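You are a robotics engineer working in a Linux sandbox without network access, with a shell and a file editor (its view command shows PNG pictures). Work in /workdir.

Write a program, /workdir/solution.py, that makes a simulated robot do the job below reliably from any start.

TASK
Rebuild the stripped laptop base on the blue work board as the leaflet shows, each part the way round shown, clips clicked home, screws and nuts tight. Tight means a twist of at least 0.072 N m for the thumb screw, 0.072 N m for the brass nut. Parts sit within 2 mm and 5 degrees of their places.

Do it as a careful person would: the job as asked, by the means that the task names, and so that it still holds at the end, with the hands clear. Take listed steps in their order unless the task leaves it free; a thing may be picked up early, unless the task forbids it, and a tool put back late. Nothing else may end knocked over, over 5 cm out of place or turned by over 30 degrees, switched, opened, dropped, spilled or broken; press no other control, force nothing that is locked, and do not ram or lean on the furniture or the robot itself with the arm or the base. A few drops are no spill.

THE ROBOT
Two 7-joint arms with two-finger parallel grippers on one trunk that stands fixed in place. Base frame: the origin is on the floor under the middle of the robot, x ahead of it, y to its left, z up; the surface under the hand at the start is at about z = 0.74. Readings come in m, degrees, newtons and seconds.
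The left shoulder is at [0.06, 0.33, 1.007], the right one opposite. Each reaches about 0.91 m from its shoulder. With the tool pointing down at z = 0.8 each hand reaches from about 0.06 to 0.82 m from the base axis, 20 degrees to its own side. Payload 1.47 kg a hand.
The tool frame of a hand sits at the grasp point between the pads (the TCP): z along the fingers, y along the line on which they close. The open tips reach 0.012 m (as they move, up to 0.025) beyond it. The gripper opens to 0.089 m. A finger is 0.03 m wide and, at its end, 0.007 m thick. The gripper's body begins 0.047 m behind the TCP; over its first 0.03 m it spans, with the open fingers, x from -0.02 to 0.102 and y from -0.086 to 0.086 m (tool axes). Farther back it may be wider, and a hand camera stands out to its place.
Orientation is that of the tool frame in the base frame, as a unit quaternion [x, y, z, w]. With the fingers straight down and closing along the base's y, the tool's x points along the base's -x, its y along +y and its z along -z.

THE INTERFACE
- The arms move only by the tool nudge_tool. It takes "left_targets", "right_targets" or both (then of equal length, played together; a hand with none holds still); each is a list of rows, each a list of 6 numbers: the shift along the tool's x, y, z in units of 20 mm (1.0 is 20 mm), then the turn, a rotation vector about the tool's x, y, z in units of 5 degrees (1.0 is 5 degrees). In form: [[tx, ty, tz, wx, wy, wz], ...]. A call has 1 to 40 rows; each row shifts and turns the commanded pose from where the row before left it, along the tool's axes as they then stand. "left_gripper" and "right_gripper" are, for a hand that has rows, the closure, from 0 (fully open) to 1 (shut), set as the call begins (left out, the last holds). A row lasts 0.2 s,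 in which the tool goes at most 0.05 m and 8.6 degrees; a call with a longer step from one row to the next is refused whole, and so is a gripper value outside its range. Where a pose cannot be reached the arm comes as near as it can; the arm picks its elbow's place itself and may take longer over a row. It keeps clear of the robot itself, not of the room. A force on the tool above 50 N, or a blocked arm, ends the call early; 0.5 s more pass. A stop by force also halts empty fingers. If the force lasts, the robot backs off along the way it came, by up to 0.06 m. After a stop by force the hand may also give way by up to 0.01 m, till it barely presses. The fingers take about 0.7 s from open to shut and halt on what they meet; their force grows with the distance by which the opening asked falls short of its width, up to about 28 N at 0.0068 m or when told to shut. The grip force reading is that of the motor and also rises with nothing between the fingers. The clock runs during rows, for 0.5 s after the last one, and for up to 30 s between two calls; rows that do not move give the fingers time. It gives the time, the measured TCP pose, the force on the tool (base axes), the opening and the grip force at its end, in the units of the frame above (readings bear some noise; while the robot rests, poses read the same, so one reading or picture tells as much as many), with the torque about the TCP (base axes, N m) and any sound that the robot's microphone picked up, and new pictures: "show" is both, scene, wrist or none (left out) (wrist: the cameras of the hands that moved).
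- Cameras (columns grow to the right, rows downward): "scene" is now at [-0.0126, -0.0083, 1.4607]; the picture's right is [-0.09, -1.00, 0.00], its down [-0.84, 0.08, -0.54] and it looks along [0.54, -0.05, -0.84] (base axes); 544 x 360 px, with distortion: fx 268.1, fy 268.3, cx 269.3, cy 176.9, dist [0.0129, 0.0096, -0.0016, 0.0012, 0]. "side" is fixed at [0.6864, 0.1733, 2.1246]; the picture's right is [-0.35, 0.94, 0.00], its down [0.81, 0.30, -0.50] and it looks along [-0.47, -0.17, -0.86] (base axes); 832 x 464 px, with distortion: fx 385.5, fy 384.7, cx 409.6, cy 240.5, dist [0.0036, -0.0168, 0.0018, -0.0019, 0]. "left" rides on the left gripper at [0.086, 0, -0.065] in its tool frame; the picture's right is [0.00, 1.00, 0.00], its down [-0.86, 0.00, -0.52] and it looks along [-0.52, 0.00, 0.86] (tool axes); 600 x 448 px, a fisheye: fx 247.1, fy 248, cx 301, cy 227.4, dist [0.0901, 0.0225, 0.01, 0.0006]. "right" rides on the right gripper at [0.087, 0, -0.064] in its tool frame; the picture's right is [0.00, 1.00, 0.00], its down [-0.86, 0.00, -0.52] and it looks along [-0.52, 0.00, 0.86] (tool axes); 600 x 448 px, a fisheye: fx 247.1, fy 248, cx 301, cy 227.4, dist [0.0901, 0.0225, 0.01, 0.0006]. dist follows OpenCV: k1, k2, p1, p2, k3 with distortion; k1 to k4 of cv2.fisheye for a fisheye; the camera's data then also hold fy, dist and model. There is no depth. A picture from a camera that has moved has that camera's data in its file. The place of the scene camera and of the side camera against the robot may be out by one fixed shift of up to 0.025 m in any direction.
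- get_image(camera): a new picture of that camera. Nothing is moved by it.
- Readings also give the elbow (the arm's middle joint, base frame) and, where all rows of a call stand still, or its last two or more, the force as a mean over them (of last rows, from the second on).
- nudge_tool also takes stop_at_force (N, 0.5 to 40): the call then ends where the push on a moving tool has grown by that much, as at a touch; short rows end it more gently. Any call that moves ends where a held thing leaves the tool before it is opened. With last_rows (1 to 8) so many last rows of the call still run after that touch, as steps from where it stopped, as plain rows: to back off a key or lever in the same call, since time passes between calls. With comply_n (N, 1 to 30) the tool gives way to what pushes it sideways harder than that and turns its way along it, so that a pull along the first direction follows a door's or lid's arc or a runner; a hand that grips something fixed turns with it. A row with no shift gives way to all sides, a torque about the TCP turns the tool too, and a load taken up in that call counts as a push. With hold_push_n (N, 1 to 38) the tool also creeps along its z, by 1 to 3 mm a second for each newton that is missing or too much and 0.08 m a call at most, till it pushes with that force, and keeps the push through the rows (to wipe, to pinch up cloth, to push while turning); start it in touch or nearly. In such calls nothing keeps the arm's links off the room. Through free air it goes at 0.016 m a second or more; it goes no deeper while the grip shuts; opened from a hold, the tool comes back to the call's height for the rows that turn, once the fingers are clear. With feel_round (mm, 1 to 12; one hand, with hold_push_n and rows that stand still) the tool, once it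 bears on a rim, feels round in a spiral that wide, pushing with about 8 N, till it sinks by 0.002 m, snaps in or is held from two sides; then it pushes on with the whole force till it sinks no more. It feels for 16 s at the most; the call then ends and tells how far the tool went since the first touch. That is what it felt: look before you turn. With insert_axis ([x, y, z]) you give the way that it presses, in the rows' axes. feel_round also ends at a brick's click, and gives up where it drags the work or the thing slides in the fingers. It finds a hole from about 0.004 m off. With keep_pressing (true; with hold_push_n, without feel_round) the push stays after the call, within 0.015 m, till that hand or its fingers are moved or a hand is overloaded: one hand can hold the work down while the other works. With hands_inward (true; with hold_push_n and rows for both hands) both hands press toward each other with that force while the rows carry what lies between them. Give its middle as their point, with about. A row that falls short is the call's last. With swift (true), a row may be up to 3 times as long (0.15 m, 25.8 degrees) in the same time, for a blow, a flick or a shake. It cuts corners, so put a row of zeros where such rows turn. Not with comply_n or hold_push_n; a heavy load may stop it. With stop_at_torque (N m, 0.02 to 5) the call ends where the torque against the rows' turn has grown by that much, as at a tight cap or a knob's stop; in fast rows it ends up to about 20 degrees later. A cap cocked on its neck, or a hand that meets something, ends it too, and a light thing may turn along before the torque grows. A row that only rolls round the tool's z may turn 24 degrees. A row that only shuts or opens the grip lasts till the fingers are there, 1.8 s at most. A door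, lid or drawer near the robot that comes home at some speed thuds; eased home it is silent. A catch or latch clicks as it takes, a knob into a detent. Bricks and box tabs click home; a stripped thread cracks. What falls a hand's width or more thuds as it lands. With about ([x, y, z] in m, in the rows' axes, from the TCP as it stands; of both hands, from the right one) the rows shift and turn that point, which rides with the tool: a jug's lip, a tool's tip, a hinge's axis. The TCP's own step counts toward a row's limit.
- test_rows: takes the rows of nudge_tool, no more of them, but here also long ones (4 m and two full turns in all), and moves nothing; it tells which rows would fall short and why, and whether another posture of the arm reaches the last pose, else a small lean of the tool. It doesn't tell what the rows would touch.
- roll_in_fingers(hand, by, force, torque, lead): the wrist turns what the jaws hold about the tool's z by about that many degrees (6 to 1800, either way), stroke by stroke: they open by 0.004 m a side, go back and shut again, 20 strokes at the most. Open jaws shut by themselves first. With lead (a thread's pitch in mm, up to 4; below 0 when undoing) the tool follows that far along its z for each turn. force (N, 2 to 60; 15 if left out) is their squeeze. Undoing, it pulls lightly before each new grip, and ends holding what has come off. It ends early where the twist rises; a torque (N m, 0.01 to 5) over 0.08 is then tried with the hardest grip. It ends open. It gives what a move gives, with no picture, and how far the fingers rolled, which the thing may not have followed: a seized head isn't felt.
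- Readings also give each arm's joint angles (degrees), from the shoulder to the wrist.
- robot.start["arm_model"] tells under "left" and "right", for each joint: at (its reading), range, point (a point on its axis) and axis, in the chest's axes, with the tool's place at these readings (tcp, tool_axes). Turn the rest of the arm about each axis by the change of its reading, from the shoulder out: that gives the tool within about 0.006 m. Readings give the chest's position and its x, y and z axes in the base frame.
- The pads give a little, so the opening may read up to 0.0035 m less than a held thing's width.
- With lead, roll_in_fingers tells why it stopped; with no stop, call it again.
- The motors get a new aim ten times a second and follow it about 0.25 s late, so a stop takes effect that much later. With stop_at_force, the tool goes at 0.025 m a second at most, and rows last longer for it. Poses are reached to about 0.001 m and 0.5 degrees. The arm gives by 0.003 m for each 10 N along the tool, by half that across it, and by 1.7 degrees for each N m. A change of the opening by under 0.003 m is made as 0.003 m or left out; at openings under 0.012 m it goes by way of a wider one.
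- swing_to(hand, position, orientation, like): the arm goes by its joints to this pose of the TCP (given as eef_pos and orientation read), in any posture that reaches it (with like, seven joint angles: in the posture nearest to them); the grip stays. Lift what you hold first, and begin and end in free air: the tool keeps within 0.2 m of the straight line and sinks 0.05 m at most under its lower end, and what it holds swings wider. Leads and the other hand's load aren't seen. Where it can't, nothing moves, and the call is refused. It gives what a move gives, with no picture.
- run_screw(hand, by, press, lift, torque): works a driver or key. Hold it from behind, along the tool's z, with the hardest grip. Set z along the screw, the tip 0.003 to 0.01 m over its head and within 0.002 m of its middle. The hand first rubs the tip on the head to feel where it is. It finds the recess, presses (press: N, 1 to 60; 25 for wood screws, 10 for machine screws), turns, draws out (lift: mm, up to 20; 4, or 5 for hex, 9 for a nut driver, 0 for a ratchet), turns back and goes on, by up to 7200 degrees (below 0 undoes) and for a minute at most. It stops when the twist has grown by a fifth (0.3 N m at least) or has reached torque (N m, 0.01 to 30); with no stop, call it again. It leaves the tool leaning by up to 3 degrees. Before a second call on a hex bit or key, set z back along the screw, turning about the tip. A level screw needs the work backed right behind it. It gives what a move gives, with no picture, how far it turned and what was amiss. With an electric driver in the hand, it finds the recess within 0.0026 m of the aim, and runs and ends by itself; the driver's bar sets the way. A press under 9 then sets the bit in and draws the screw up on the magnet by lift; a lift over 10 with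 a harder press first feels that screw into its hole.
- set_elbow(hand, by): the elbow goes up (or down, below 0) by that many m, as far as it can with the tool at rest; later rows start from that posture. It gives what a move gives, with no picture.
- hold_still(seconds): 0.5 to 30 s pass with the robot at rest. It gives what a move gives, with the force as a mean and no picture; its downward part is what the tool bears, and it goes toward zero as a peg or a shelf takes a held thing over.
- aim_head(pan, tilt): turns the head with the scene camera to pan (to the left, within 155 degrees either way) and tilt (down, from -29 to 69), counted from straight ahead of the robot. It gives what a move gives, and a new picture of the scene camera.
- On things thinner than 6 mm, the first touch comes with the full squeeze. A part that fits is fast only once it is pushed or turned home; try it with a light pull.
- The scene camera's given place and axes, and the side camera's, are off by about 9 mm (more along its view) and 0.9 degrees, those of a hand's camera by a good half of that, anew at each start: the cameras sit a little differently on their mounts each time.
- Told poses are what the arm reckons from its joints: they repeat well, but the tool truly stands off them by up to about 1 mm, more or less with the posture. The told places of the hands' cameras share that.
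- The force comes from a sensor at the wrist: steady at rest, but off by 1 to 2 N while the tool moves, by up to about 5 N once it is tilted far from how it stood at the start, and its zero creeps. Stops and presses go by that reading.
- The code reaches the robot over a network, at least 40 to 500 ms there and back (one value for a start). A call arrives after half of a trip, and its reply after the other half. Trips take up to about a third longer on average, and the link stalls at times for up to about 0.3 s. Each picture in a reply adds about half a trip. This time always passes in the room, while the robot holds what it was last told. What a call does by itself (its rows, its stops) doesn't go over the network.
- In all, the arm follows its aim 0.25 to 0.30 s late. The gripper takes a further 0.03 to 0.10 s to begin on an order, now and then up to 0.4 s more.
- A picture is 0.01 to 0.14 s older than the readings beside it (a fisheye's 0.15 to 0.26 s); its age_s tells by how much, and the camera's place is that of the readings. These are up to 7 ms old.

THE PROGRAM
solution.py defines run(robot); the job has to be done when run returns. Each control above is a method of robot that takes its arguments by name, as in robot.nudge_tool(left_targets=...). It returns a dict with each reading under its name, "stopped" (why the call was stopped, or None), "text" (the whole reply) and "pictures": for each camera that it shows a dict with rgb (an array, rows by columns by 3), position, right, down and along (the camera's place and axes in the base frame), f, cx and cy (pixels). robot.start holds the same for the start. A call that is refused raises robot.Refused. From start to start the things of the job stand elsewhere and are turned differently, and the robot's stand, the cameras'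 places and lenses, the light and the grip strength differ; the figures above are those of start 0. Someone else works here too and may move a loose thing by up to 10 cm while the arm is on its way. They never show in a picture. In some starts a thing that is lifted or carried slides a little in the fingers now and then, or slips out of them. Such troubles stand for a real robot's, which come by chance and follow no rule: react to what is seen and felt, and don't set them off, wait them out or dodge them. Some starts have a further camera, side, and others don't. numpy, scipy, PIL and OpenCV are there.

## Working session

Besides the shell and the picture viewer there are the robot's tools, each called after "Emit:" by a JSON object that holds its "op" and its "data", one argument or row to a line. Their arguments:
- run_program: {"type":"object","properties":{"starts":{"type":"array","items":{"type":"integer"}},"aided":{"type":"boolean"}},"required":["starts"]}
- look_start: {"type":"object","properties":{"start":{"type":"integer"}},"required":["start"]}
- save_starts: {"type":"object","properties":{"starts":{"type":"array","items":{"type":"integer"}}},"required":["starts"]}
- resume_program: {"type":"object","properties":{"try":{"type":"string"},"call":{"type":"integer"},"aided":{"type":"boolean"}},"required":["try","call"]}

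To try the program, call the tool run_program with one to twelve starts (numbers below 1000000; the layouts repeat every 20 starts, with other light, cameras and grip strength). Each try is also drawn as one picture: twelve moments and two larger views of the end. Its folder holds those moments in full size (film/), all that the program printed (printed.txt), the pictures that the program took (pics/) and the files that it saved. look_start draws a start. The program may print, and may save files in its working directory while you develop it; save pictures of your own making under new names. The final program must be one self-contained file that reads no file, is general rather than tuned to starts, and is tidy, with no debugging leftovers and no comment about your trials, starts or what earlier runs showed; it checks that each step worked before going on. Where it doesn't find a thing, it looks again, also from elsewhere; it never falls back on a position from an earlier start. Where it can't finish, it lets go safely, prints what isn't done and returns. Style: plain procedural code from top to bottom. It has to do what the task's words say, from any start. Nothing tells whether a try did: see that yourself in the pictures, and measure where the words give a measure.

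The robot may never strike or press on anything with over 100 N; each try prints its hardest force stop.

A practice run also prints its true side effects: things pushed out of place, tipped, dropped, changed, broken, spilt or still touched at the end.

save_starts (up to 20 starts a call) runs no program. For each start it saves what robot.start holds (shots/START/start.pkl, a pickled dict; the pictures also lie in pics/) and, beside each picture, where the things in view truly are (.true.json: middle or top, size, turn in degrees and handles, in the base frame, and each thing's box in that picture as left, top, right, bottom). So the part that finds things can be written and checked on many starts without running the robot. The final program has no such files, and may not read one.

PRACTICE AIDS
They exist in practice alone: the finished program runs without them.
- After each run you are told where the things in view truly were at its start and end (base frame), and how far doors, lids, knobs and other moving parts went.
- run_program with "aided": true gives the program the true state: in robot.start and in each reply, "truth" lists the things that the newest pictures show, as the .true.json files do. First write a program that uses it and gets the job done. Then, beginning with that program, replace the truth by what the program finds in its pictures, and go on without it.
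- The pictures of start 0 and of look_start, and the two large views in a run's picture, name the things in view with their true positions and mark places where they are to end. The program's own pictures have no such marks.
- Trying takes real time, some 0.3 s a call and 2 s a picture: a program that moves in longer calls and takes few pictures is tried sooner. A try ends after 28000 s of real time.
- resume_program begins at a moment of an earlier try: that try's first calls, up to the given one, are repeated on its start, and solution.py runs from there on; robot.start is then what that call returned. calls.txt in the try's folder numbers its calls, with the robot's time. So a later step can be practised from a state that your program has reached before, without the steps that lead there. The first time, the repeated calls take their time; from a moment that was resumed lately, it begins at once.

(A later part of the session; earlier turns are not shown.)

```bash
cd /workdir/dev; cat p9_handle.py
```

```text
# ---------------------------------------------------------------- taking things

def look_at(hand, thing):
    return account_for([look(hand)], thing)[0]


def above(hand, thing, tool):
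    """A pose with the camera close over a thing, and the wrist turned as for the given pose of the tool."""
    point = middle_of(thing["name"], thing["pose"]) if thing["name"] != "heat sink" else carry(thing["pose"], [40, -22, 0])
    height = max(corners_of(SHAPES[thing["name"]], thing["pose"])[:, 2].max(), level_of_board() + 15) + 42
    pose = shift(*point[:2], height) @ turn("z", yaw_of(tool @ DOWN)) @ DOWN
    return clear_of_things(within_reach(hand, pose @ shift(-70, 0, 0)), FULL_GAP, 10)


def look_round(hand, thing):
    """Pictures of a small thing from all sides."""
    views, wrists = [], (35, 130, 230, 325)
    for wrist in wrists if present_wrist_angle(hand) < 180 else wrists[::-1]:
        pose = upright(hand, middle_of(thing["name"], thing["pose"]) + [0, 0, 48], wrist)
        travel(hand, clear_of_things(within_reach(hand, pose), FULL_GAP, 12), height=62)
        views.append(look_at(hand, thing))
    return views


def credible(sighting):
    """Whether a close look shows a thing well enough; among the many shapes inside the base that takes more."""
    x, y, _ = carry(inverse(world["base"]["pose"]), middle_of(sighting["name"], sighting["pose"]))
    return sighting["rating"] > (1.6 if abs(x) < 105 and abs(y) < 150 else 0.6)


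def approach(thing, seat):
    """Looks closely at a thing till a hand stands right over it, ready to take it. Returns the plan, or None."""
    name, plan = thing["name"], plan_grasp(thing, seat, HANDS)
    hand, views, moves, restarted = plan["hand"], [], 0, False
    park(other_hand(hand))
    while True:
        if not views:
            travel(hand, above(hand, thing, plan["tool"]), FULL_GAP)
            views.append(look_at(hand, thing))
        sighting = examine(thing, views)
        unsure = sighting["rating"] < 3.5 or tilt_of(sighting["pose"]) > 30
        if name in ("jack", "nut") and len(views) == 1 and credible(sighting) and unsure:
            thing["pose"] = sighting["pose"]
            views += look_round(hand, thing)
            sighting = examine(thing, views)
        if moves and not restarted and agreement_with(name, sighting["pose"], views[-1]) < 0.25:
            note("moved?", agreement_with(name, sighting["pose"], views[-1]))
            views, moves, restarted = [], 0, True
            continue
        if not credible(sighting):
            return None
        thing["pose"] = sighting["pose"]
        plan = plan_grasp(thing, seat, [hand])
        ready = clear_of_things(plan["tool"] @ shift(0, 0, -22), plan["gap"] + 25, 4)
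        note("plan", plan["hand"], plan["purpose"], plan["held"], plan["gap"], plan["cost"], agreement_with(name, sighting["pose"], views[-1]))
        if not (moves and close(ready, tool_pose(hand), 8, 12)):
            travel(hand, ready, min(plan["gap"] + 25, FULL_GAP), height=62)
            moves += 1
            if moves < 4:
                views.append(look_at(hand, thing))
                continue
        move({hand: [ready @ shift(0, 0, 3)]}, {hand: plan["gap"]}, stride=4, rest=1)
        return plan


def holds(plan):
    return max(plan["width"] - 3, 0.8) < gap_of(plan["hand"]) < plan["width"] + 2


def seen_in_hand(thing, grip, view):
    """The pose in the tool's frame at which a view shows a held thing, and how well it agrees."""
    view = {**view, "blockers": view["blockers"][:1]}
    pose, agreement = fit(SHAPES[thing["name"]], view["tool"] @ grip, [view], [2, 0.5, 1.5, 1, 3, 1], (6, 3, 2, 1.5), view["tool"])
    return inverse(view["tool"]) @ pose, agreement


def surface_of(thing, grip, view):
    """Points on a held thing, in its own frame, and the tones that a view shows there."""
    pose = view["tool"] @ grip
    rows, columns, _, distances = covered(SHAPES[thing["name"]], pose, view, 2, view["blockers"][:1])
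    points = carry(view["pose"], world["rays"][view["camera"]][rows, columns] * distances[:, None])
    return carry(inverse(pose), points), view["tones"][rows, columns]


def unlikeness(surface, grip, view):
    """How little a view shows a held thing's surface where a grip puts it: from 0, just alike, to 1, unrelated."""
    points = carry(view["tool"] @ grip, surface[0])
    seen = in_sight(view, points)
    if seen.sum() < 0.3 * len(seen) + 5:
        return 1.0
    now, before = sample(view["tones"], project(view, points[seen])[None])[0], surface[1][seen]
    return 1 - float(unit((now - now.mean(0)).ravel()) @ unit((before - before.mean(0)).ravel()))


def take(thing, plan):
    """Closes the hand on a thing, and notes how the thing sits in it. Tells whether it holds."""
    hand = plan["hand"]
    short = advance(hand, plan["tool"], 4, 4)
    note("down", short, (inverse(plan["tool"]) @ tool_pose(hand))[:3, 3], gap_of(hand), reading(hand, "force"))
    if short < 2:
        for squeeze in (2, 8) if thing["name"] in LIGHTLY_HELD else (8,):
            set_gap(hand, max(plan["width"] - squeeze, 0))
        error = inverse(tool_pose(hand)) @ plan["tool"]
        note("shut", error, gap_of(hand), reading(hand, "force"), reading(hand, "grasp_force"))
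        if holds(plan):
            view = look(hand)
            plan["grip"] = shift(error[0, 3], 0, error[2, 3]) @ turn("y", rotation_of(error)[1]) @ inverse(plan["held"])
            plan["seen"] = seen_in_hand(thing, plan["grip"], view)[0]
            plan["surface"] = surface_of(thing, plan["seen"], view)
            note("in hand", (plan["seen"] - plan["grip"])[:3, 3], rotation_of(plan["seen"] @ inverse(plan["grip"])))
            thing.update(pose=plan["pose"], guessed=False)
            world["snapped"] = False
            return True
        set_gap(hand, plan["gap"])
    world["failed"].append((plan["tool"], plan["gap"]))
    thing["misses"] += 1
    withdraw(hand, 30)
    return False


def still_held(thing, plan):
    """Notes where a held thing now is, or about where it has fallen. Tells whether it is still in the hand."""
    thing["pose"] = tool_pose(plan["hand"]) @ plan["grip"]
    if not holds(plan):
        note("LOST", thing["name"], thing["pose"], gap_of(plan["hand"]))
        corners = corners_of(SHAPES[thing["name"]], thing["pose"])
        thing["pose"][2, 3] -= (corners[:, 2] - heights_under(corners, all_but(thing))).min()
    return holds(plan)


def bring(thing, plan, pose):
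    """Carries a held thing to a pose of the tool, or lets it go if it is fast. Tells whether it is still in the hand."""
    hand = plan["hand"]
    if move({hand: [aim_of(hand) @ shift(0, 0, -12)]}, stride=4, stop_at_force=12)["stopped"] and holds(plan):
        note("FAST", reading(hand, "force"))
        thing["misses"] += 1
        release(plan)
        return False
    if still_held(thing, plan):
        depth = tool_pose(hand)[2, 3] - corners_of(SHAPES[thing["name"]], thing["pose"])[:, 2].min()
        travel(hand, pose, height=40 + max(depth, 25), stride=30)
    return still_held(thing, plan)


def release(plan):
    set_gap(plan["hand"], min(plan["width"] + 4.5, FULL_GAP))
    withdraw(plan["hand"], 24, 2)


def lay_down(thing, plan, seat):
    """Lays a held thing on a free part of the board."""
    name, hand = thing["name"], plan["hand"]
    place = free_place(thing, hand, seat)
    lying = laid_flat(name, upright(hand, place, 100 if present_wrist_angle(hand) < 180 else 260) @ plan["grip"])
    lying = shift(*(place - middle_of(name, lying))[:2], place[2] - corners_of(SHAPES[name], lying)[:, 2].min()) @ lying
    pose = lying @ inverse(plan["grip"])
    if bring(thing, plan, shift(0, 0, 14) @ pose):
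        advance(hand, pose, 4, 3)
        note("laid", (tool_pose(hand) - pose)[:3, 3], reading(hand, "force"))
        thing["pose"] = lying
        release(plan)


def hand_over(thing, plan, seat):
    """Turns a held thing's top toward the other hand, which takes it from there. Returns that hand's plan, or None."""
    name, giver, taker = thing["name"], plan["hand"], other_hand(plan["hand"])
    inverted = plan["grip"][2, 2] > 0.5
    beside = min((on_board(-30, y, 72) for y in (235, -235)), key=lambda point: abs(point[1]))
    place, yaw, lean, across = ([430, 0, level_of_board() + 190], 90, 90, [1, 0, 0]) if inverted else (beside, -90, -35, [0, 0, -1])
    if not bring(thing, plan, shift(*place) @ turn("z", yaw * side_of(giver)) @ DOWN @ turn("y", lean)):
        return None
    held = frame([0, 0, 0], [0, 0, -1], plan["grip"][:3, :3].T @ across)
    corners = corners_of(SHAPES[name][:1], inverse(held))
    width, views = np.ptp(corners[:, 1]), []
    held = held @ shift(0, 0, corners[:, 2].min() + TAKEN - tip_length(width - 1))
    for x, z in ((-45, -30), (0, -22)):
        travel(taker, thing["pose"] @ held @ shift(x, 0, z), min(width + 33, FULL_GAP))
        views.append(look(taker))
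        thing["pose"], agreement = fit(SHAPES[name], thing["pose"], views, [3, 3, 3, 1, 1, 0.01], (9, 5, 3, 1.5), thing["pose"],
                                       [(fingers(gap_of(giver), 0.6), tool_pose(giver))])
        note("offered", (inverse(tool_pose(giver)) @ thing["pose"] - plan["grip"])[:3, 3], agreement, inverse(thing["pose"] @ held) @ tool_pose(taker))
    direct = name in THREADED and best_turn(name, taker, seat, held, 315)[0] < 25
    taking = {"hand": taker, "pose": thing["pose"], "held": held, "tool": thing["pose"] @ held, "width": width, "gap": width + 8,
              "purpose": "put" if direct else "move"}
    move({taker: [taking["tool"] @ shift(0, 0, -15)]}, {taker: taking["gap"]}, stride=4, rest=1)
    if agreement > 0.25 and take(thing, taking):
        set_gap(giver, min(plan["width"] + 10, FULL_GAP))
        aside = shift(*-10 * thing["pose"][:3, 2]) @ aim_of(giver)
        move({giver: [aside, aside @ shift(0, 0, -50)]}, stride=15)
        park(giver)
        thing["upended"] = False
        return taking
    park(taker)
    lay_down(thing, plan, seat)
    return None


# ---------------------------------------------------------------- fitting parts

def refit_host(step, views, extra=()):
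    """Fits the base or the mainboard to views from near a seat, and lets all that is fitted follow."""
    host = host_of(step)
    blockers = [(SHAPES[t["name"]], t["pose"]) for t in built() if t is not host and t is not world["base"]]
    pose, agreement = fit(SHAPES[host["name"]], host["pose"], views, [2, 2, 0.6, 0.15, 0.15, 0.6], (6, 3, 2, 1.5), blockers=blockers + list(extra))
    note("host", host["name"], (pose @ shift(*step[2]))[:3, 3] - seat_of(step)[:3, 3], rotation_of(inverse(host["pose"]) @ pose), agreement)
    if agreement > 0.3:
        change = pose @ inverse(host["pose"])
        for thing in built():
            thing["pose"] = change @ thing["pose"]


def follow_slip(thing, plan, view, afresh):
    """Corrects the grip for any slide since the thing was taken; afresh, it goes by this view alone."""
    unmoved = unlikeness(plan["surface"], plan["seen"], view)
    if unmoved > 0.08:
        slides = [seen_in_hand(thing, shift(x, 0, z) @ plan["seen"], view)[0] for x, z in ((0, 0), (0, 3), (0, 6), (0, 9), (5, 0), (-5, 0))]
        seen = min(slides, key=lambda slide: unlikeness(plan["surface"], slide, view))
        note("slip", unmoved, unlikeness(plan["surface"], seen, view), (seen - plan["seen"])[:3, 3], rotation_of(seen @ inverse(plan["seen"])))
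        if unlikeness(plan["surface"], seen, view) < 0.6 * unmoved:
            plan.update(grip=seen @ inverse(plan["seen"]) @ plan["grip"], seen=seen)
    if afresh:
        seen, agreement = seen_in_hand(thing, plan["seen"], view)
        note("afresh", (seen - plan["grip"])[:3, 3], rotation_of(seen @ inverse(plan["grip"])), agreement)
        if agreement > 0.3:
            plan["grip"] = seen


def start_thread(hand):
    """Turns a screw or nut that stands on its thread by most of a turn. Tells whether it then holds against a light pull."""
    start = aim_of(hand)
    down = pushed(hand, start, 2.5)
    play({hand: [start] + [down @ turn("z", angle) for angle in np.arange(0, present_wrist_angle(hand) - 40, 15)]}, stop_at_torque=0.15)
    note("turned", inverse(start) @ tool_pose(hand), reading(hand, "force"), reading(hand, "moment"))
    end = shift(*(start - down)[:3, 3]) @ aim_of(hand)
    move({hand: [end @ shift(0, 0, -2.5)]}, stride=2.5, rest=2)
    pull = -reading(hand, "force")[2]
    note("pulled", inverse(start) @ tool_pose(hand), reading(hand, "force"))
    move({hand: [end]})
    return pull > 1.2


def put(thing, step, plan):
    """Brings a held part on to its seat and lets it go there. Tells whether it did."""
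    name, hand = thing["name"], plan["hand"]
    entry, force, landing = ENTRIES[name]
    wrist = 315 if name in THREADED else present_wrist_angle(hand)
    turned = turn("z", best_turn(name, hand, seat_of(step), inverse(plan["grip"]), wrist)[1])

    def goal(height):
        return shift(0, 0, height) @ seat_of(step) @ turned @ inverse(plan["grip"])

    def offset():
        return inverse(seat_of(step) @ turned) @ tool_pose(hand) @ plan["grip"]

    for attempt in range(2):
        if not bring(thing, plan, within_reach(hand, goal(entry + 32) @ shift(-55, 0, 0))):
            return False
        views = [look(hand)]
        move({hand: [goal(entry + 32), goal(entry + 7)]}, stride=30, rest=2)
        if not still_held(thing, plan):
            return False
        views.append(look(hand))
        follow_slip(thing, plan, views[-1], attempt > 0 or name == "mainboard")
        for view in views:
            view["blockers"].append((SHAPES[name], view["tool"] @ plan["grip"]))
        refit_host(step, views)
        move({hand: [goal(entry + 3), goal(-4)]}, stride=1.5, stop_at_force=force)
        note("touch", offset(), reading(hand, "force"), reading(hand, "moment"), gap_of(hand))
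        if offset()[2, 3] > landing and holds(plan) and name not in LIGHTLY_HELD:
            stay(hand, 3, hold_push_n=force + 1, feel_round=2.5)
            note("felt", offset(), reading(hand, "force"))
            stay(hand, 3, hold_push_n=1)
            note("eased", offset(), reading(hand, "force"))
        landed = offset()[2, 3] <= landing or world["snapped"]
        if not holds(plan) or landed and (name not in THREADED or start_thread(hand) or name == "screw"):
            release(plan)
            thing["pose"] = seat_of(step) @ turned
            return True
    thing["upended"] = name == "nut" and landed
    lay_down(thing, plan, seat_of(step))
    return False


def seated(thing, step, height=None):
    """Whether a part lies in its seat, or so near that pressing or screwing brings it home."""
    name, error = thing["name"], inverse(seat_of(step)) @ thing["pose"]
    twist = 0 if name in ROUND else wrap(yaw_of(error), 180 if name in TURNS else 360)
    height = height or (4.5 if name in THREADED else 3.5 if name in PRESSES else 2)
    return (math.hypot(*error[:2, 3]) <= (2 if name in CLIPPED else 1.6) and -3 < error[2, 3] <= height
            and abs(twist) <= 3.5 and tilt_of(error) <= 7)


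def inspect(thing, step, hand):
    """Looks from two sides at a part under the hand, and notes its pose. Tells whether the pictures show it clearly."""
    name, views = thing["name"], [look_at(hand, thing)]
    travel(hand, above(hand, thing, upright(hand, thing["pose"][:3, 3], easy_wrist(hand))), FULL_GAP, height=62)
    views.append(look_at(hand, thing))
    refit_host(step, views, [(SHAPES[name], thing["pose"])])
    sighting = rated(name, thing["pose"], views, [2, 2, 2, 2, 2, 3], (8, 4, 2, 1.5))
    note("CHECK", name, inverse(seat_of(step)) @ sighting["pose"], sighting["agreement"], sighting["rating"], true_place(name, sighting["pose"]))
    if sighting["agreement"] < 0.3 or sighting["rating"] < 1:
        return False
    thing["pose"] = sighting["pose"]
    return True


def over_seat(step, hand, bearing, gap, height):
    """The pose with the fingertips at a height over a seat and closing along a bearing, the easier way round."""
    poses = [seat_of(step) @ shift(0, 0, height + tip_length(gap)) @ turn("z", bearing + 90 + flip) @ DOWN for flip in (0, 180)]
    return min(poses, key=lambda pose: effort(hand, pose))


def press(step, hand, stages):
    """Presses a part down with the fingertips, harder at each stage of force and stride, till it snaps in."""
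    bearing, gap, top = PRESSES[step[0]]
    pose = over_seat(step, hand, bearing, gap, top)
    start = pushed(hand, pose, -4)
    travel(hand, start @ shift(0, 0, -6), gap, 3, 62)
    for force, stride in stages:
        if not world["snapped"]:
            move({hand: [start, pushed(hand, pose, 36)]}, stride=stride, stop_at_force=force)
            note("pressed", force, (tool_pose(hand) - pose)[:3, 3], reading(hand, "force"))
    withdraw(hand, 24, 2)


def run_down(hand, point):
    """Turns a screw or nut between the fingertips by a few long strokes of the wrist, or till it resists."""
    for _ in range(4):
        roll(hand, point, 310, 19)
        reply = roll(hand, point, 50, 10, stop_at_torque=0.1)
        note("stroke", present_wrist_angle(hand), tool_pose(hand)[:3, 3] - point, gap_of(hand), reading(hand, "force"), reading(hand, "moment"))
        if reply["stopped"]:
            break


def tighten(step, hand):
    """Turns a screw or nut till it is tight, and tries that once more from another side. Tells whether it is."""
    seat = seat_of(step)
    swept = carry(seat, [(*point, 0) for radius in (12, 18, 24) for point in arc(0, 0, radius, 0, 355, 72)])
    point = np.r_[seat[:2, 3], max(heights_under(swept, built()).max() + 1, seat[2, 3] + 5) + tip_length(12)]
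    travel(hand, upright(hand, point + [0, 0, 18], easy_wrist(hand)), 19, 3, 62)
    short = advance(hand, upright(hand, point, easy_wrist(hand)), 3)
    note("set", short, point[2] - seat[2, 3] - tip_length(12), reading(hand, "force"), reading(hand, "joint angles"))
    point[2] += short + 0.6 if short > 0.8 else 0
    stops = 0
    for wrist in (200, 150) * 4:
        if not stops:
            run_down(hand, point)
        roll(hand, point, wrist, 19)
        text = ask("roll_in_fingers", hand=hand, by=120, force=25, torque=0.12, lead=0.05)["text"]
        note("rolled", tool_pose(hand)[:3, 3] - point, gap_of(hand), reading(hand, "force"), reading(hand, "joint angles"))
        rolled = re.search(r"fingers rolled: (-?[\d.]+)", text)
        stops = (2 if stops and float(rolled[1]) < 30 else 1) if rolled and "twist" in text else 0
        if stops == 2:
            break
    move({hand: [upright(hand, point + [0, 0, 20], present_wrist_angle(hand))]}, {hand: 19}, stride=8, rest=2)
    return stops == 2


def secure(thing, step, hand):
    """Looks whether a part is in its seat, and presses or screws it home. Tells whether it is home."""
    name = thing["name"]
    if not (inspect(thing, step, hand) and seated(thing, step)):
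        return False
    if name in THREADED:
        return tighten(step, hand) and inspect(thing, step, hand) and seated(thing, step, 1.5)
    if name in CLIPPED:
        if not world["snapped"]:
            press(step, hand, ((26, 3), (38, 3), (40, 5)))
        thing["loose_in_seat"] = not world["snapped"]
        return world["snapped"]
    if name in PRESSES and not seated(thing, step, 1):
        press(step, hand, ((8, 2),))
        thing["loose_in_seat"] = not (inspect(thing, step, hand) and seated(thing, step, 1.6))
        return not thing["loose_in_seat"]
    return True


def next_part(step, leads):
    """The loose part for a step: the nearest to its seat, unless that has often been missed. None if there is none.

    While fewer parts of the kind are known than are needed, it takes up one of the leads."""
    def loose():
        return [thing for thing in world["things"] if thing["name"] == step[0] and not thing.get("fitted")]

    needed = sum(later[0] == step[0] for later in STEPS[STEPS.index(step):])
    if sum(thing["misses"] < 3 for thing in loose()) < needed:
        world["things"] += [{**lead, "guessed": True} for lead in itertools.islice(leads, 1)]
    return min(loose(), key=lambda thing: math.dist(thing["pose"][:2, 3], seat_of(step)[:2, 3]) + 1000 * (thing["misses"] // 3), default=None)


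def move_part(thing, step, plan):
    """Takes a part, and puts it on its seat or where it is better had. Returns the hand that seated it, or None."""
    if not take(thing, plan):
        return None
    if plan["purpose"] == "hand over":
        plan = hand_over(thing, plan, seat_of(step))
    if plan and plan["purpose"] == "move":
        lay_down(thing, plan, seat_of(step))
    elif plan and put(thing, step, plan):
        return plan["hand"]
    return None


def do_step(step):
    """Finds a part and fits it, beginning anew from wherever it lies if something goes wrong. Tells whether it did."""
    name, world["snapped"] = step[0], False
    leads = look_for(name, seat_of(step)[:3, 3])
    for _ in range(16):
        thing = next_part(step, leads)
        if thing is None:
            return False
        plan = approach(thing, seat_of(step))
        if plan is None:
            world["things"] = all_but(thing)
            if not thing.get("guessed"):
                leads = look_for(name, middle_of(name, thing["pose"]))
            continue
        hand = plan["hand"] if seated(thing, step) and not thing.pop("loose_in_seat", False) else move_part(thing, step, plan)
        if hand and secure(thing, step, hand):
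            thing["fitted"] = True
            return True
    return False
```

```bash
cd /workdir/dev; cat p7_plan.py p8_about.py
```

```text
# ---------------------------------------------------------------- what goes where, and how it is held

# The leaflet's steps: each part, what it is fitted to, and its place there.
STEPS = [
    ("fan", "base", (68, -104, 1.5)),
    ("speaker", "base", (-90, 100, 0)),
    ("speaker", "base", (-90, -100, 0)),
    ("drive", "base", (-22, 80, 0.8)),
    ("switch card", "base", (35, 85, 4.7)),
    ("port card", "base", (-25, 134, 4.7)),
    ("jack", "base", (36.3, 138.5, 0)),
    ("mainboard", "base", (-18, -58, 7)),
    ("screw", "mainboard", (-46, 80, 1.6)),
    ("screw", "mainboard", (46, -8, 1.6)),
    ("processor", "mainboard", (10, -34, 4.6)),
    ("heat sink", "mainboard", (10, -34, 9)),
    ("nut", "mainboard", (10, -6, 10.6)),
    ("nut", "mainboard", (10, -62, 10.6)),
    ("memory", "mainboard", (24, 38, 4.6)),
    ("memory", "mainboard", (-28, 38, 4.6)),
    ("cell", "mainboard", (-32, -59, 3.6)),
    ("radio card", "mainboard", (-34, -26, 4.6)),
    ("battery", "base", (76, 34, 0)),
]

# How a part is lowered: the height of its guides or pegs over the seat, the force that ends the way down,
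# and the greatest height over the seat at which it is let go.
ENTRIES = {
    "fan": (10, 9, 1.5), "speaker": (9, 7, 1.5), "drive": (5, 9, 2.6), "switch card": (6, 7, 1.5), "port card": (6, 7, 1.5),
    "jack": (4.5, 9, 3), "mainboard": (8, 7, 1.8), "screw": (6, 4, 3.2), "processor": (6, 4, 7), "heat sink": (14, 5, 2.6),
    "nut": (7.5, 4, 4.2), "memory": (3, 6, 1.8), "cell": (4.5, 4, 5), "radio card": (3.5, 4, 3.5), "battery": (7, 9, 2.6),
}

# Grips in the part's frame, the best first: x, y and height of the fingertips, bearing of the closing line, width.
GRIPS = {
    "fan": [(0, 0, 6, 90, 56)],
    "speaker": [(0, y, z, 0, 16) for z in (5.5, 8.5) for y in (0, 7, -7)] + [(0, 0, 9.7, 90, 48)],
    "drive": [(0, 0, 2.5, 90, 54), (0, 0, 4.5, 90, 54)],
    "switch card": [(0, 0, 3.2, 0, 14)],
    "port card": [(0, 4, 2.8, 90, 14)],
    "jack": [(-6, 0, 6, 90, 16), (0, -9, 7.8, 0, 14), (-10, 0, 6, 90, 16)],
    "mainboard": [(10, -34, 9.2, 90, 59)],
    "screw": [(0, 0, 6, 0, 12.3)],
    "processor": [(0, 0, -1, 0, 35)],
    "heat sink": [(1.5, 0, 2.6, 90, 5.8), (66, -47, -3.5, 90, 10.3)],
    "nut": [(0, 0, 4, 0, 12.4)],
    "memory": [(0, y, 0.3, 0, 30) for y in (0, 8, -8)],
    "cell": [(0, 3, -0.3, 0, 20)],
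    "radio card": [(0, 0, -0.3, 90, 30)],
    "battery": [(0, y, 9, 0, 48) for y in (0, 15, -15)],
}

# The turns about its upright axis with which a part fits equally well, with room for the fingers.
TURNS = {"speaker": (0, 180), "switch card": (0, 180), "screw": range(0, 360, 30), "nut": range(0, 360, 30)}

# Where the fingertips press a part home: bearing of the closing line, gap, and height of the part's top.
# The drive is pressed at its edges only.
PRESSES = {
    "fan": (90, 38, 10), "drive": (90, 46, 8), "jack": (0, 0, 13), "processor": (0, 0, 2.7), "memory": (90, 20, 4.2),
    "cell": (90, 0, 3.2), "radio card": (0, 0, 2.9), "battery": (90, 60, 18), "speaker": (90, 30, 13),
}

CLIPPED = ("fan", "drive", "jack", "memory", "cell", "radio card", "battery")

THREADED = ("screw", "nut")

# Parts that are held too lightly to be rubbed about on their seats.
LIGHTLY_HELD = ("processor", "cell", "radio card")

# The parts that lie on pads at first, and how far above the board that keeps them.
RESTS = {"mainboard": 14, "heat sink": 0, "memory": 8, "port card": 8, "switch card": 8, "processor": 8, "radio card": 8, "cell": 8}

# In a hand-over, how far a thing's top stands out of the one hand, and how much of that the other takes.
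OFFERED, TAKEN = 5.0, 3.8


def on_board(x, y, z):
    return carry(world["board"]["pose"], [x, y, z])


def host_of(step):
    return next(thing for thing in built() if thing["name"] == step[1])


def seat_of(step):
    return host_of(step)["pose"] @ shift(*step[2])


def all_but(thing):
    return [other for other in world["things"] if other is not thing]


def finger_points(width, gap, margin):
    """Points on the space that the fingertips sweep as they close from a gap to a width, and on the gripper's body."""
    xs = np.linspace(-15 - margin, 15 + margin, 13)
    ys = np.linspace(width / 2 + 1, gap / 2 + 7 + margin, 6)
    tip = tip_length(width)
    points = [(x, y, tip) for x in xs for y in ys] + [(x, y, tip - back) for x in xs[[0, -1]] for y in ys for back in (5, 10, 20, 30)]
    return np.array([(x, side * y, z) for x, y, z in points + [(102, 30, -45), (0, 86, -45)] for side in (1, -1)])


def crowding(tool, width, gap, obstacles):
    """A cost for fingers that would come down on or close to something."""
    cost = 0.0
    for margin, weight in ((0.5, 30), (2.5, 2)):
        points = carry(tool, finger_points(width, gap, margin))
        depths = heights_under(points, obstacles) + 0.2 - points[:, 2]
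        cost += weight * (np.clip(depths.max(), 0, 1) + np.mean(np.clip(depths, 0, 4)))
    return cost


def strain(hand, tool):
    """A cost for a pose at or beyond the limits of an arm, or with the camera near the leaflet."""
    distance = from_shoulder(hand, tool[:3, 3] - 150 * tool[:3, 2] * [1, 1, 0])[0]
    beyond = carry(inverse(world["board"]["pose"]) @ tool, [110, 0, -65])[0] - 200
    twist = abs(wrist_angle(hand, tool) - 180)
    return (2 * max(distance - REACH, 0) + 0.02 * max(distance - 600, 0) + 0.04 * max(230 - distance, 0)
            + 5 * max(twist - 168, 0) + 0.06 * max(twist - 140, 0) + max(beyond, 0))


def effort(hand, tool):
    return strain(hand, tool) + abs(wrist_angle(hand, tool) - present_wrist_angle(hand)) / 90


def grip_pose(grip, flip):
    """The tool's pose in the frame of the part that it holds."""
    x, y, tip, bearing, width = grip
    return shift(x, y, tip + tip_length(width - 1)) @ turn("z", bearing + 90 + flip) @ DOWN


def best_turn(name, hand, seat, held, wrist):
    """The cost and the turn of the best way for a hand to bring a part on to its seat."""
    ends = {angle: seat @ turn("z", angle) @ held for angle in TURNS.get(name, (0,))}
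    return min((strain(hand, end) + abs(wrist_angle(hand, end) - wrist) / 90, angle) for angle, end in ends.items())


def upright_plans(thing, seat, hand):
    """Ways to take a thing from above: to put it on its seat, or else to move it to where it is better had."""
    name = thing["name"]
    spins = range(0, 360, 30) if name in ROUND else [0]
    for angle, (rank, grip), flip in itertools.product(spins, enumerate(GRIPS[name]), (0, 180)):
        pose, held = thing["pose"] @ turn("z", angle), grip_pose(grip, flip)
        cost = best_turn(name, hand, seat, held, wrist_angle(hand, pose @ held))[0]
        yield {"pose": pose, "held": held, "width": grip[4], "purpose": "put" if cost < 25 else "move", "cost": min(cost, 25) + 0.6 * rank}


def sidelong_plans(thing):
    """Ways to take a thing by two opposite sides as it lies: just to move it or, if fallen, with its top free for the other hand."""
    name, pose = thing["name"], thing["pose"]
    down = -laid_flat(name, pose)[2, :3]
    on_end = abs(down[2]) > 0.5
    for angle in range(0, 360, 30 if on_end and name in ROUND else 90):
        axes = frame([0, 0, 0], down, [1, 0, 0] if on_end else [0, 0, -1]) @ turn("z", angle)
        corners = corners_of(SHAPES[name], inverse(axes))
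        bottom, height = corners[:, 2].max(), np.ptp(corners[:, 2])
        for rise in (-1, 0.3, 2.2, OFFERED - 0.8, 8.5):
            held_corners = corners[corners[:, 2] < bottom - rise - 1.1]
            if rise > height * (0.45 if name in ROUND else 0.65) or len(held_corners) == 0:
                continue
            low, high = held_corners[:, 1].min(), held_corners[:, 1].max()
            face = held_corners[np.abs(held_corners[:, 1] - (low + high) / 2) > (high - low) / 2 - 0.5, 0]
            places = [((face.min() + face.max()) / 2 + along, "move", 27 + 0.15 * abs(along))
                      for along in (0, 6, -6, 10, -10, 12, -12, 15, -15) if abs(along) < 11.5 + np.ptp(face) / 2]
            if down[2] > 0.5 and rise == OFFERED - 0.8:
                places.append((places[0][0], "hand over", 0))
            elif not on_end and angle == 0:
                places.append((corners[:, 0].min() + OFFERED + 15, "hand over", 0))
            for x, purpose, cost in places if high - low < FULL_GAP - 4 else ():
                held = axes @ shift(x, (low + high) / 2, bottom - rise - tip_length(high - low - 1))
                yield {"pose": pose, "held": held, "width": high - low, "purpose": purpose, "cost": cost + abs(rise - min(2.2, height - 4)) / 3}


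def plan_grasp(thing, seat, hands):
    """The best way to take a thing, with room for the fingers, and not one that has just failed."""
    sidelong = [] if thing["name"] in ("heat sink", "mainboard") else list(sidelong_plans(thing))
    ground = heights_under(middle_of(thing["name"], thing["pose"])[None], [])[0]
    plans, best = [], None
    for hand in hands:
        for plan in sidelong + (list(upright_plans(thing, seat, hand)) if tilt_of(thing["pose"]) < 45 else []):
            tool = plan["pose"] @ plan["held"]
            sunk = np.clip(ground - carry(tool, [0, 0, tip_length(plan["width"])])[2], 0, 2)
            tool = shift(0, 0, max(sunk - 0.3, 0)) @ tool
            plans.append({**plan, "hand": hand, "tool": tool, "held": inverse(plan["pose"]) @ tool, "grounded": sunk > 0,
                          "cost": plan["cost"] + effort(hand, tool)})
    obstacles = [other for other in all_but(thing) if math.dist(other["pose"][:2, 3], thing["pose"][:2, 3]) < 300]
    for plan in sorted(plans, key=lambda plan: plan["cost"])[:400]:
        for play_room, extra in ((9, 0), (6, 0.7), (3.5, 2.5)):
            gap = min(plan["width"] + play_room, FULL_GAP)
            cost = plan["cost"] + extra + sum(5 + 5 * (gap > failed_gap - 0.5) for failed, failed_gap in world["failed"] if close(plan["tool"], failed, 2.5, 20))
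            if best is None or cost < best["cost"]:
                cost += crowding(shift(0, 0, 0.8 * plan["grounded"]) @ plan["tool"], plan["width"], gap, obstacles)
                if best is None or cost < best["cost"]:
                    best = {**plan, "cost": cost, "gap": gap}
    return best


def free_place(thing, hand, seat):
    """A point on the board with room round it for a thing and the fingers, within reach of both hands and near a seat."""
    hulls = [cv2.convexHull(corners_of(solids_of(other), other["pose"])[:, :2].astype(np.float32)) for other in all_but(thing)]
    needed = 35 + max(solid["radius"] + np.linalg.norm(solid["middle"][:2]) for solid in SHAPES[thing["name"]])

    def cost(point):
        room = min(-cv2.pointPolygonTest(hull, tuple(point[:2]), True) for hull in hulls)
        strains = [strain(h, upright(h, point, 180)) for h in HANDS]
        return max(needed - room, 0) + strains[HANDS.index(hand)] + min(sum(strains), 15) + 0.03 * math.dist(point, seat[:3, 3])

    return min((on_board(x, y, -3) for x in range(-165, 91, 15) for y in range(-390, 400, 15)), key=cost)


# ---------------------------------------------------------------- getting about

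def within_reach(hand, pose, nearest=230):
    """The pose, moved to where the arm reaches with ease and keeps off the leaflet."""
    pose = pose.copy()
    pose[0, 3] = min(pose[0, 3], on_board(110, 0, 0)[0])
    distance, bearing = from_shoulder(hand, pose[:3, 3])
    pose[:2, 3] += (np.clip(distance, nearest, 690) - distance) * turn("z", bearing)[:2, 0]
    return pose


def overlooking(hand, point, height, wrist=None):
    """A pose from which the hand's camera sees the surroundings of a point."""
    wrist = 180 - 140 * side_of(hand) if wrist is None else wrist
    return within_reach(hand, upright(hand, [*point[:2], level_of_board() + height], wrist) @ shift(-40, 0, 0), 290)


def raised(pose, height):
    return shift(0, 0, max(level_of_board() + height - pose[2, 3], 0)) @ pose


def clear_of_things(pose, gap, room):
    """The pose, raised till the fingertips have some room under them."""
    points = carry(pose, finger_points(0, gap, 5))
    return shift(0, 0, max((heights_under(points, world["things"]) + room - points[:, 2]).max(), 0)) @ pose


def easy_wrist(hand):
    return float(np.clip(present_wrist_angle(hand), 60, 300))


def unwind(hand):
    """Goes up, and brings the arm into an easy posture."""
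    move({hand: [raised(tool_pose(hand), 160)]})
    swing(hand, within_reach(hand, upright(hand, tool_pose(hand)[:3, 3], easy_wrist(hand)), 350))


def travel(hand, pose, gap=None, rest=2, height=85, stride=45):
    """Goes up, across and down to a pose; if the arm's posture is in the way, it takes a better one and tries again."""
    for attempt in range(2):
        if attempt or wound_up(hand) and reading(hand, "grasp_force") < 5:
            note("UNWIND", attempt, inverse(pose) @ tool_pose(hand), reading(hand, "joint angles"))
            unwind(hand)
        now = aim_of(hand)
        stops = [] if close(shift(0, 0, pose[2, 3] - now[2, 3]) @ now, pose, 15, 15) else [raised(now, height), raised(pose, height)]
        stops = [stop for stop, end in zip(stops, (now, pose)) if stop[2, 3] > end[2, 3] + 1]
        reply = move({hand: stops + [pose]}, None if gap is None else {hand: gap}, stride, rest)
        if close(tool_pose(hand), pose, 5, 3) or "left the tool" in reply["text"]:
            break


def parking_pose(hand, wrist, height=150):
    return upright(hand, [400, 520 * side_of(hand), level_of_board() + height], wrist)


def park(hand):
    pose = parking_pose(hand, easy_wrist(hand))
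    if math.dist(tool_pose(hand)[:3, 3], pose[:3, 3]) > 60:
        travel(hand, pose, rest=0)


# ---------------------------------------------------------------- learning where everything is

def find_base(views):
    sightings = [s for view in views for s in find("base", [view], (500, 0), (250, 400), 745, 3)]
    return max((s for s in sightings if s["rating"] > 1.5), key=rating_of, default=None)


def locate_base():
    """Finds the base in the first pictures, or else from higher up and farther back. Tells whether it did."""
    pictures = world["robot"].start["pictures"]
    base = find_base([make_view(hand, pictures[hand]) for hand in HANDS])
    for x, y in ((400, 150), (330, 200), (470, 130)):
        if base is None:
            move({hand: [shift(x, y * side_of(hand), 1040) @ DOWN] for hand in HANDS}, rest=2)
            base = find_base([look(hand) for hand in HANDS])
    if base is not None:
        note("base", base["pose"], base["rating"])
        base.update(pose=shift(*base["pose"][:3, 3]) @ turn("z", yaw_of(base["pose"])), fitted=True)
        world.update(base=base, things=[base], board={"name": "board", "pose": base["pose"]})
    return base is not None


def survey_middle(hand):
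    views = []
    for x, y in ((-150, 70 * side_of(hand)), (-20, 0)):
        travel(hand, overlooking(hand, on_board(x, y, 0), 145), FULL_GAP)
        views.append(look(hand))
    return views


def survey_ends():
    """Pictures of both ends of the board, taken with both hands at once."""
    views = []
    for x, y in ((-160, 400), (-160, 240), (-50, 240), (50, 240), (50, 400), (-50, 400)):
        move({hand: [overlooking(hand, on_board(x, y * side_of(hand), 0), 145)] for hand in HANDS}, dict.fromkeys(HANDS, FULL_GAP), rest=1)
        views += [look(hand) for hand in HANDS]
    return views


def calibrate(hand):
    """Looks at the bare base from many sides and touches its floor, to learn how the hand's camera sits.

    Returns two wide views of the base's surroundings, or None if the pictures don't agree."""
    views = survey_middle(hand)
    sightings = find("base", views[-1:], on_board(0, 0, 0)[:2], (30, 30), level_of_board(), 1) or [world["base"]]
    base = fit(SHAPES["base"], sightings[0]["pose"], views, [9, 9, 9, 0.1, 0.1, 2], (12, 6, 3, 2))[0]
    for wrist in (140, 55, -30):
        move({hand: [upright(hand, carry(base, [-20, -55, 60]), 180 - side_of(hand) * wrist)]}, {hand: 0}, rest=2)
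        views.append(look(hand))
    mount, base, agreement = solve_mount(views, base)
    note("mount", hand, mount[:3, 3], base, agreement)
    if agreement < 0.3:
        return None
    pose = tool_pose(hand)
    pose[:2, 3] = carry(base, [-20, -55, 0])[:2]
    advance(hand, pose @ shift(0, 0, 60), 4)
    rise = tool_pose(hand)[2, 3] - tip_length(0) + 0.3 - carry(base, [-20, -55, 0])[2]
    world["mounts"][hand] = shift(0, 0, -rise) @ mount
    world["base"]["pose"] = world["board"]["pose"] = shift(0, 0, rise) @ base
    note("calibrated", hand, rise, world["base"]["pose"])
    travel(hand, parking_pose(hand, 180 - 140 * side_of(hand)), rest=0)
    return [remounted(view, world["mounts"][hand]) for view in views[:2]]


def doubt(name, pose):
    """How much speaks against a sighting: it is off the table or of a known thing, or a small thing would lie in another."""
    middle = middle_of(name, pose)
    x, y, _ = carry(inverse(world["board"]["pose"]), middle)
    if not (-250 < x < 170 and abs(y) < 520):
        return 10
    if any(thing["name"] == name and math.dist(middle_of(name, thing["pose"]), middle) < 10 for thing in world["things"]):
        return 10
    points = middle + [(3, 0, 0), (-3, 0, 0), (0, 3, 0), (0, -3, 0)]
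    loose = [thing for thing in world["things"] if thing["name"] not in (name, "support") and not thing.get("fitted")]
    return 1.5 * (name in SMALL and np.any(heights_under(points, loose) > max(middle[2], level_of_board() + 1)))


def search(name, views, count, centre, extent, heights):
    """The likeliest things of a kind within an extent of a centre, at about one of these heights over the board."""
    sightings = [s for height in heights for s in find(name, views, centre[:2], extent, level_of_board() + height, 2 + 3 * count)]
    for sighting in sightings:
        sighting.update(rating=sighting["rating"] - doubt(name, sighting["pose"]), misses=0)
    found = []
    for _ in range(count):
        best = max(sightings, key=rating_of, default=None)
        if best and best["rating"] > (0.5 if name in GRIPS else 1.5):
            found.append(best)
            note("found", name, best["pose"], best["rating"])
            for view in views:
                explain([best], view, 300)
            sightings = [s for s in sightings if s is not best and (
                math.dist(middle_of(name, s["pose"]), middle_of(name, best["pose"])) > 3 * SHAPES[name][0]["radius"]
                or suitability(name, s["pose"], best_views(name, s["pose"], views, 3)) > 0.3)]
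    return found


def pad_under(thing):
    """The pad that a part lies on at first, and that stays behind as an obstacle."""
    corners = 0.7 * SHAPES[thing["name"]][0]["corners"]
    low, high = corners.min(0), corners.max(0)
    return {"name": "support", "pose": thing["pose"].copy(), "solids": [box(low[0], high[0], low[1], high[1], -20, -0.5, "pink")]}


def take_stock():
    """Finds the base, calibrates both hand cameras on it, and finds the parts. Tells whether it could."""
    if not locate_base():
        return False
    for hand in HANDS:
        swing(hand, parking_pose(hand, 180 - 140 * side_of(hand), 200))
    views = []
    for hand in HANDS:
        wide = calibrate(hand) or calibrate(hand)
        if wide is None:
            return False
        views += wide
    views += survey_ends()
    for view in views:
        view.pop("usual", None)
    world["board"]["pose"] = fit(SHAPES["board"], world["board"]["pose"], views, [2, 2, 0.01, 0.01, 0.01, 0.5], (5, 3, 2, 1.5))[0]
    for view in views:
        explain([world["base"]], view, 3000)
    for name in ("mainboard", "battery", "drive", "fan", "heat sink", "foam", "memory", "port card", "switch card",
                 "processor", "radio card", "cell", "speaker", "nut", "jack", "sticker", "screw", "pad"):
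        count = max(1, sum(step[0] == name for step in STEPS))
        found = search(name, views, count, on_board(-45, 0, 0), (185, 470), [RESTS.get(name, 0)])
        world["things"] += found + [pad_under(thing) for thing in found if name in RESTS]
    return True


def account_for(views, sought=None):
    """Marks the known things in the views: all of them, or those near a thing that is sought."""
    known = [other for other in all_but(sought) if other["name"] in SHAPES and (
        sought is None or math.dist(other["pose"][:2, 3], sought["pose"][:2, 3]) < 60 + SHAPES[other["name"]][0]["radius"])]
    for view in views:
        explain(known, view, 15)
    return views


def survey_round(point):
    """Pictures of the surroundings of a point, taken with the nearer hand."""
    hand, views = min(HANDS, key=lambda hand: from_shoulder(hand, point)[0]), []
    park(other_hand(hand))
    for offset in ((-50, -60, 0), (-50, 60, 0), (50, 60, 0), (50, -60, 0)):
        travel(hand, overlooking(hand, point + offset, 125, easy_wrist(hand)), FULL_GAP)
        views.append(look(hand))
    return account_for(views)


def look_for(name, point):
    """Yields sightings of a missing part: from round a point, then from ever farther off. The weak ones come last."""
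    centres, weak = [on_board(x, y, 0) for x in (-125, 35) for y in (-340, -110, 110, 340)], []
    for centre in [point] + sorted(centres, key=lambda centre: math.dist(centre, point)):
        found = search(name, survey_round(centre), 2, centre, (125, 125), (0, 10))
        weak += [sighting for sighting in found if sighting["rating"] <= 2]
        yield from (sighting for sighting in found if sighting["rating"] > 2)
    yield from sorted(weak, key=rating_of, reverse=True)[:3]
```

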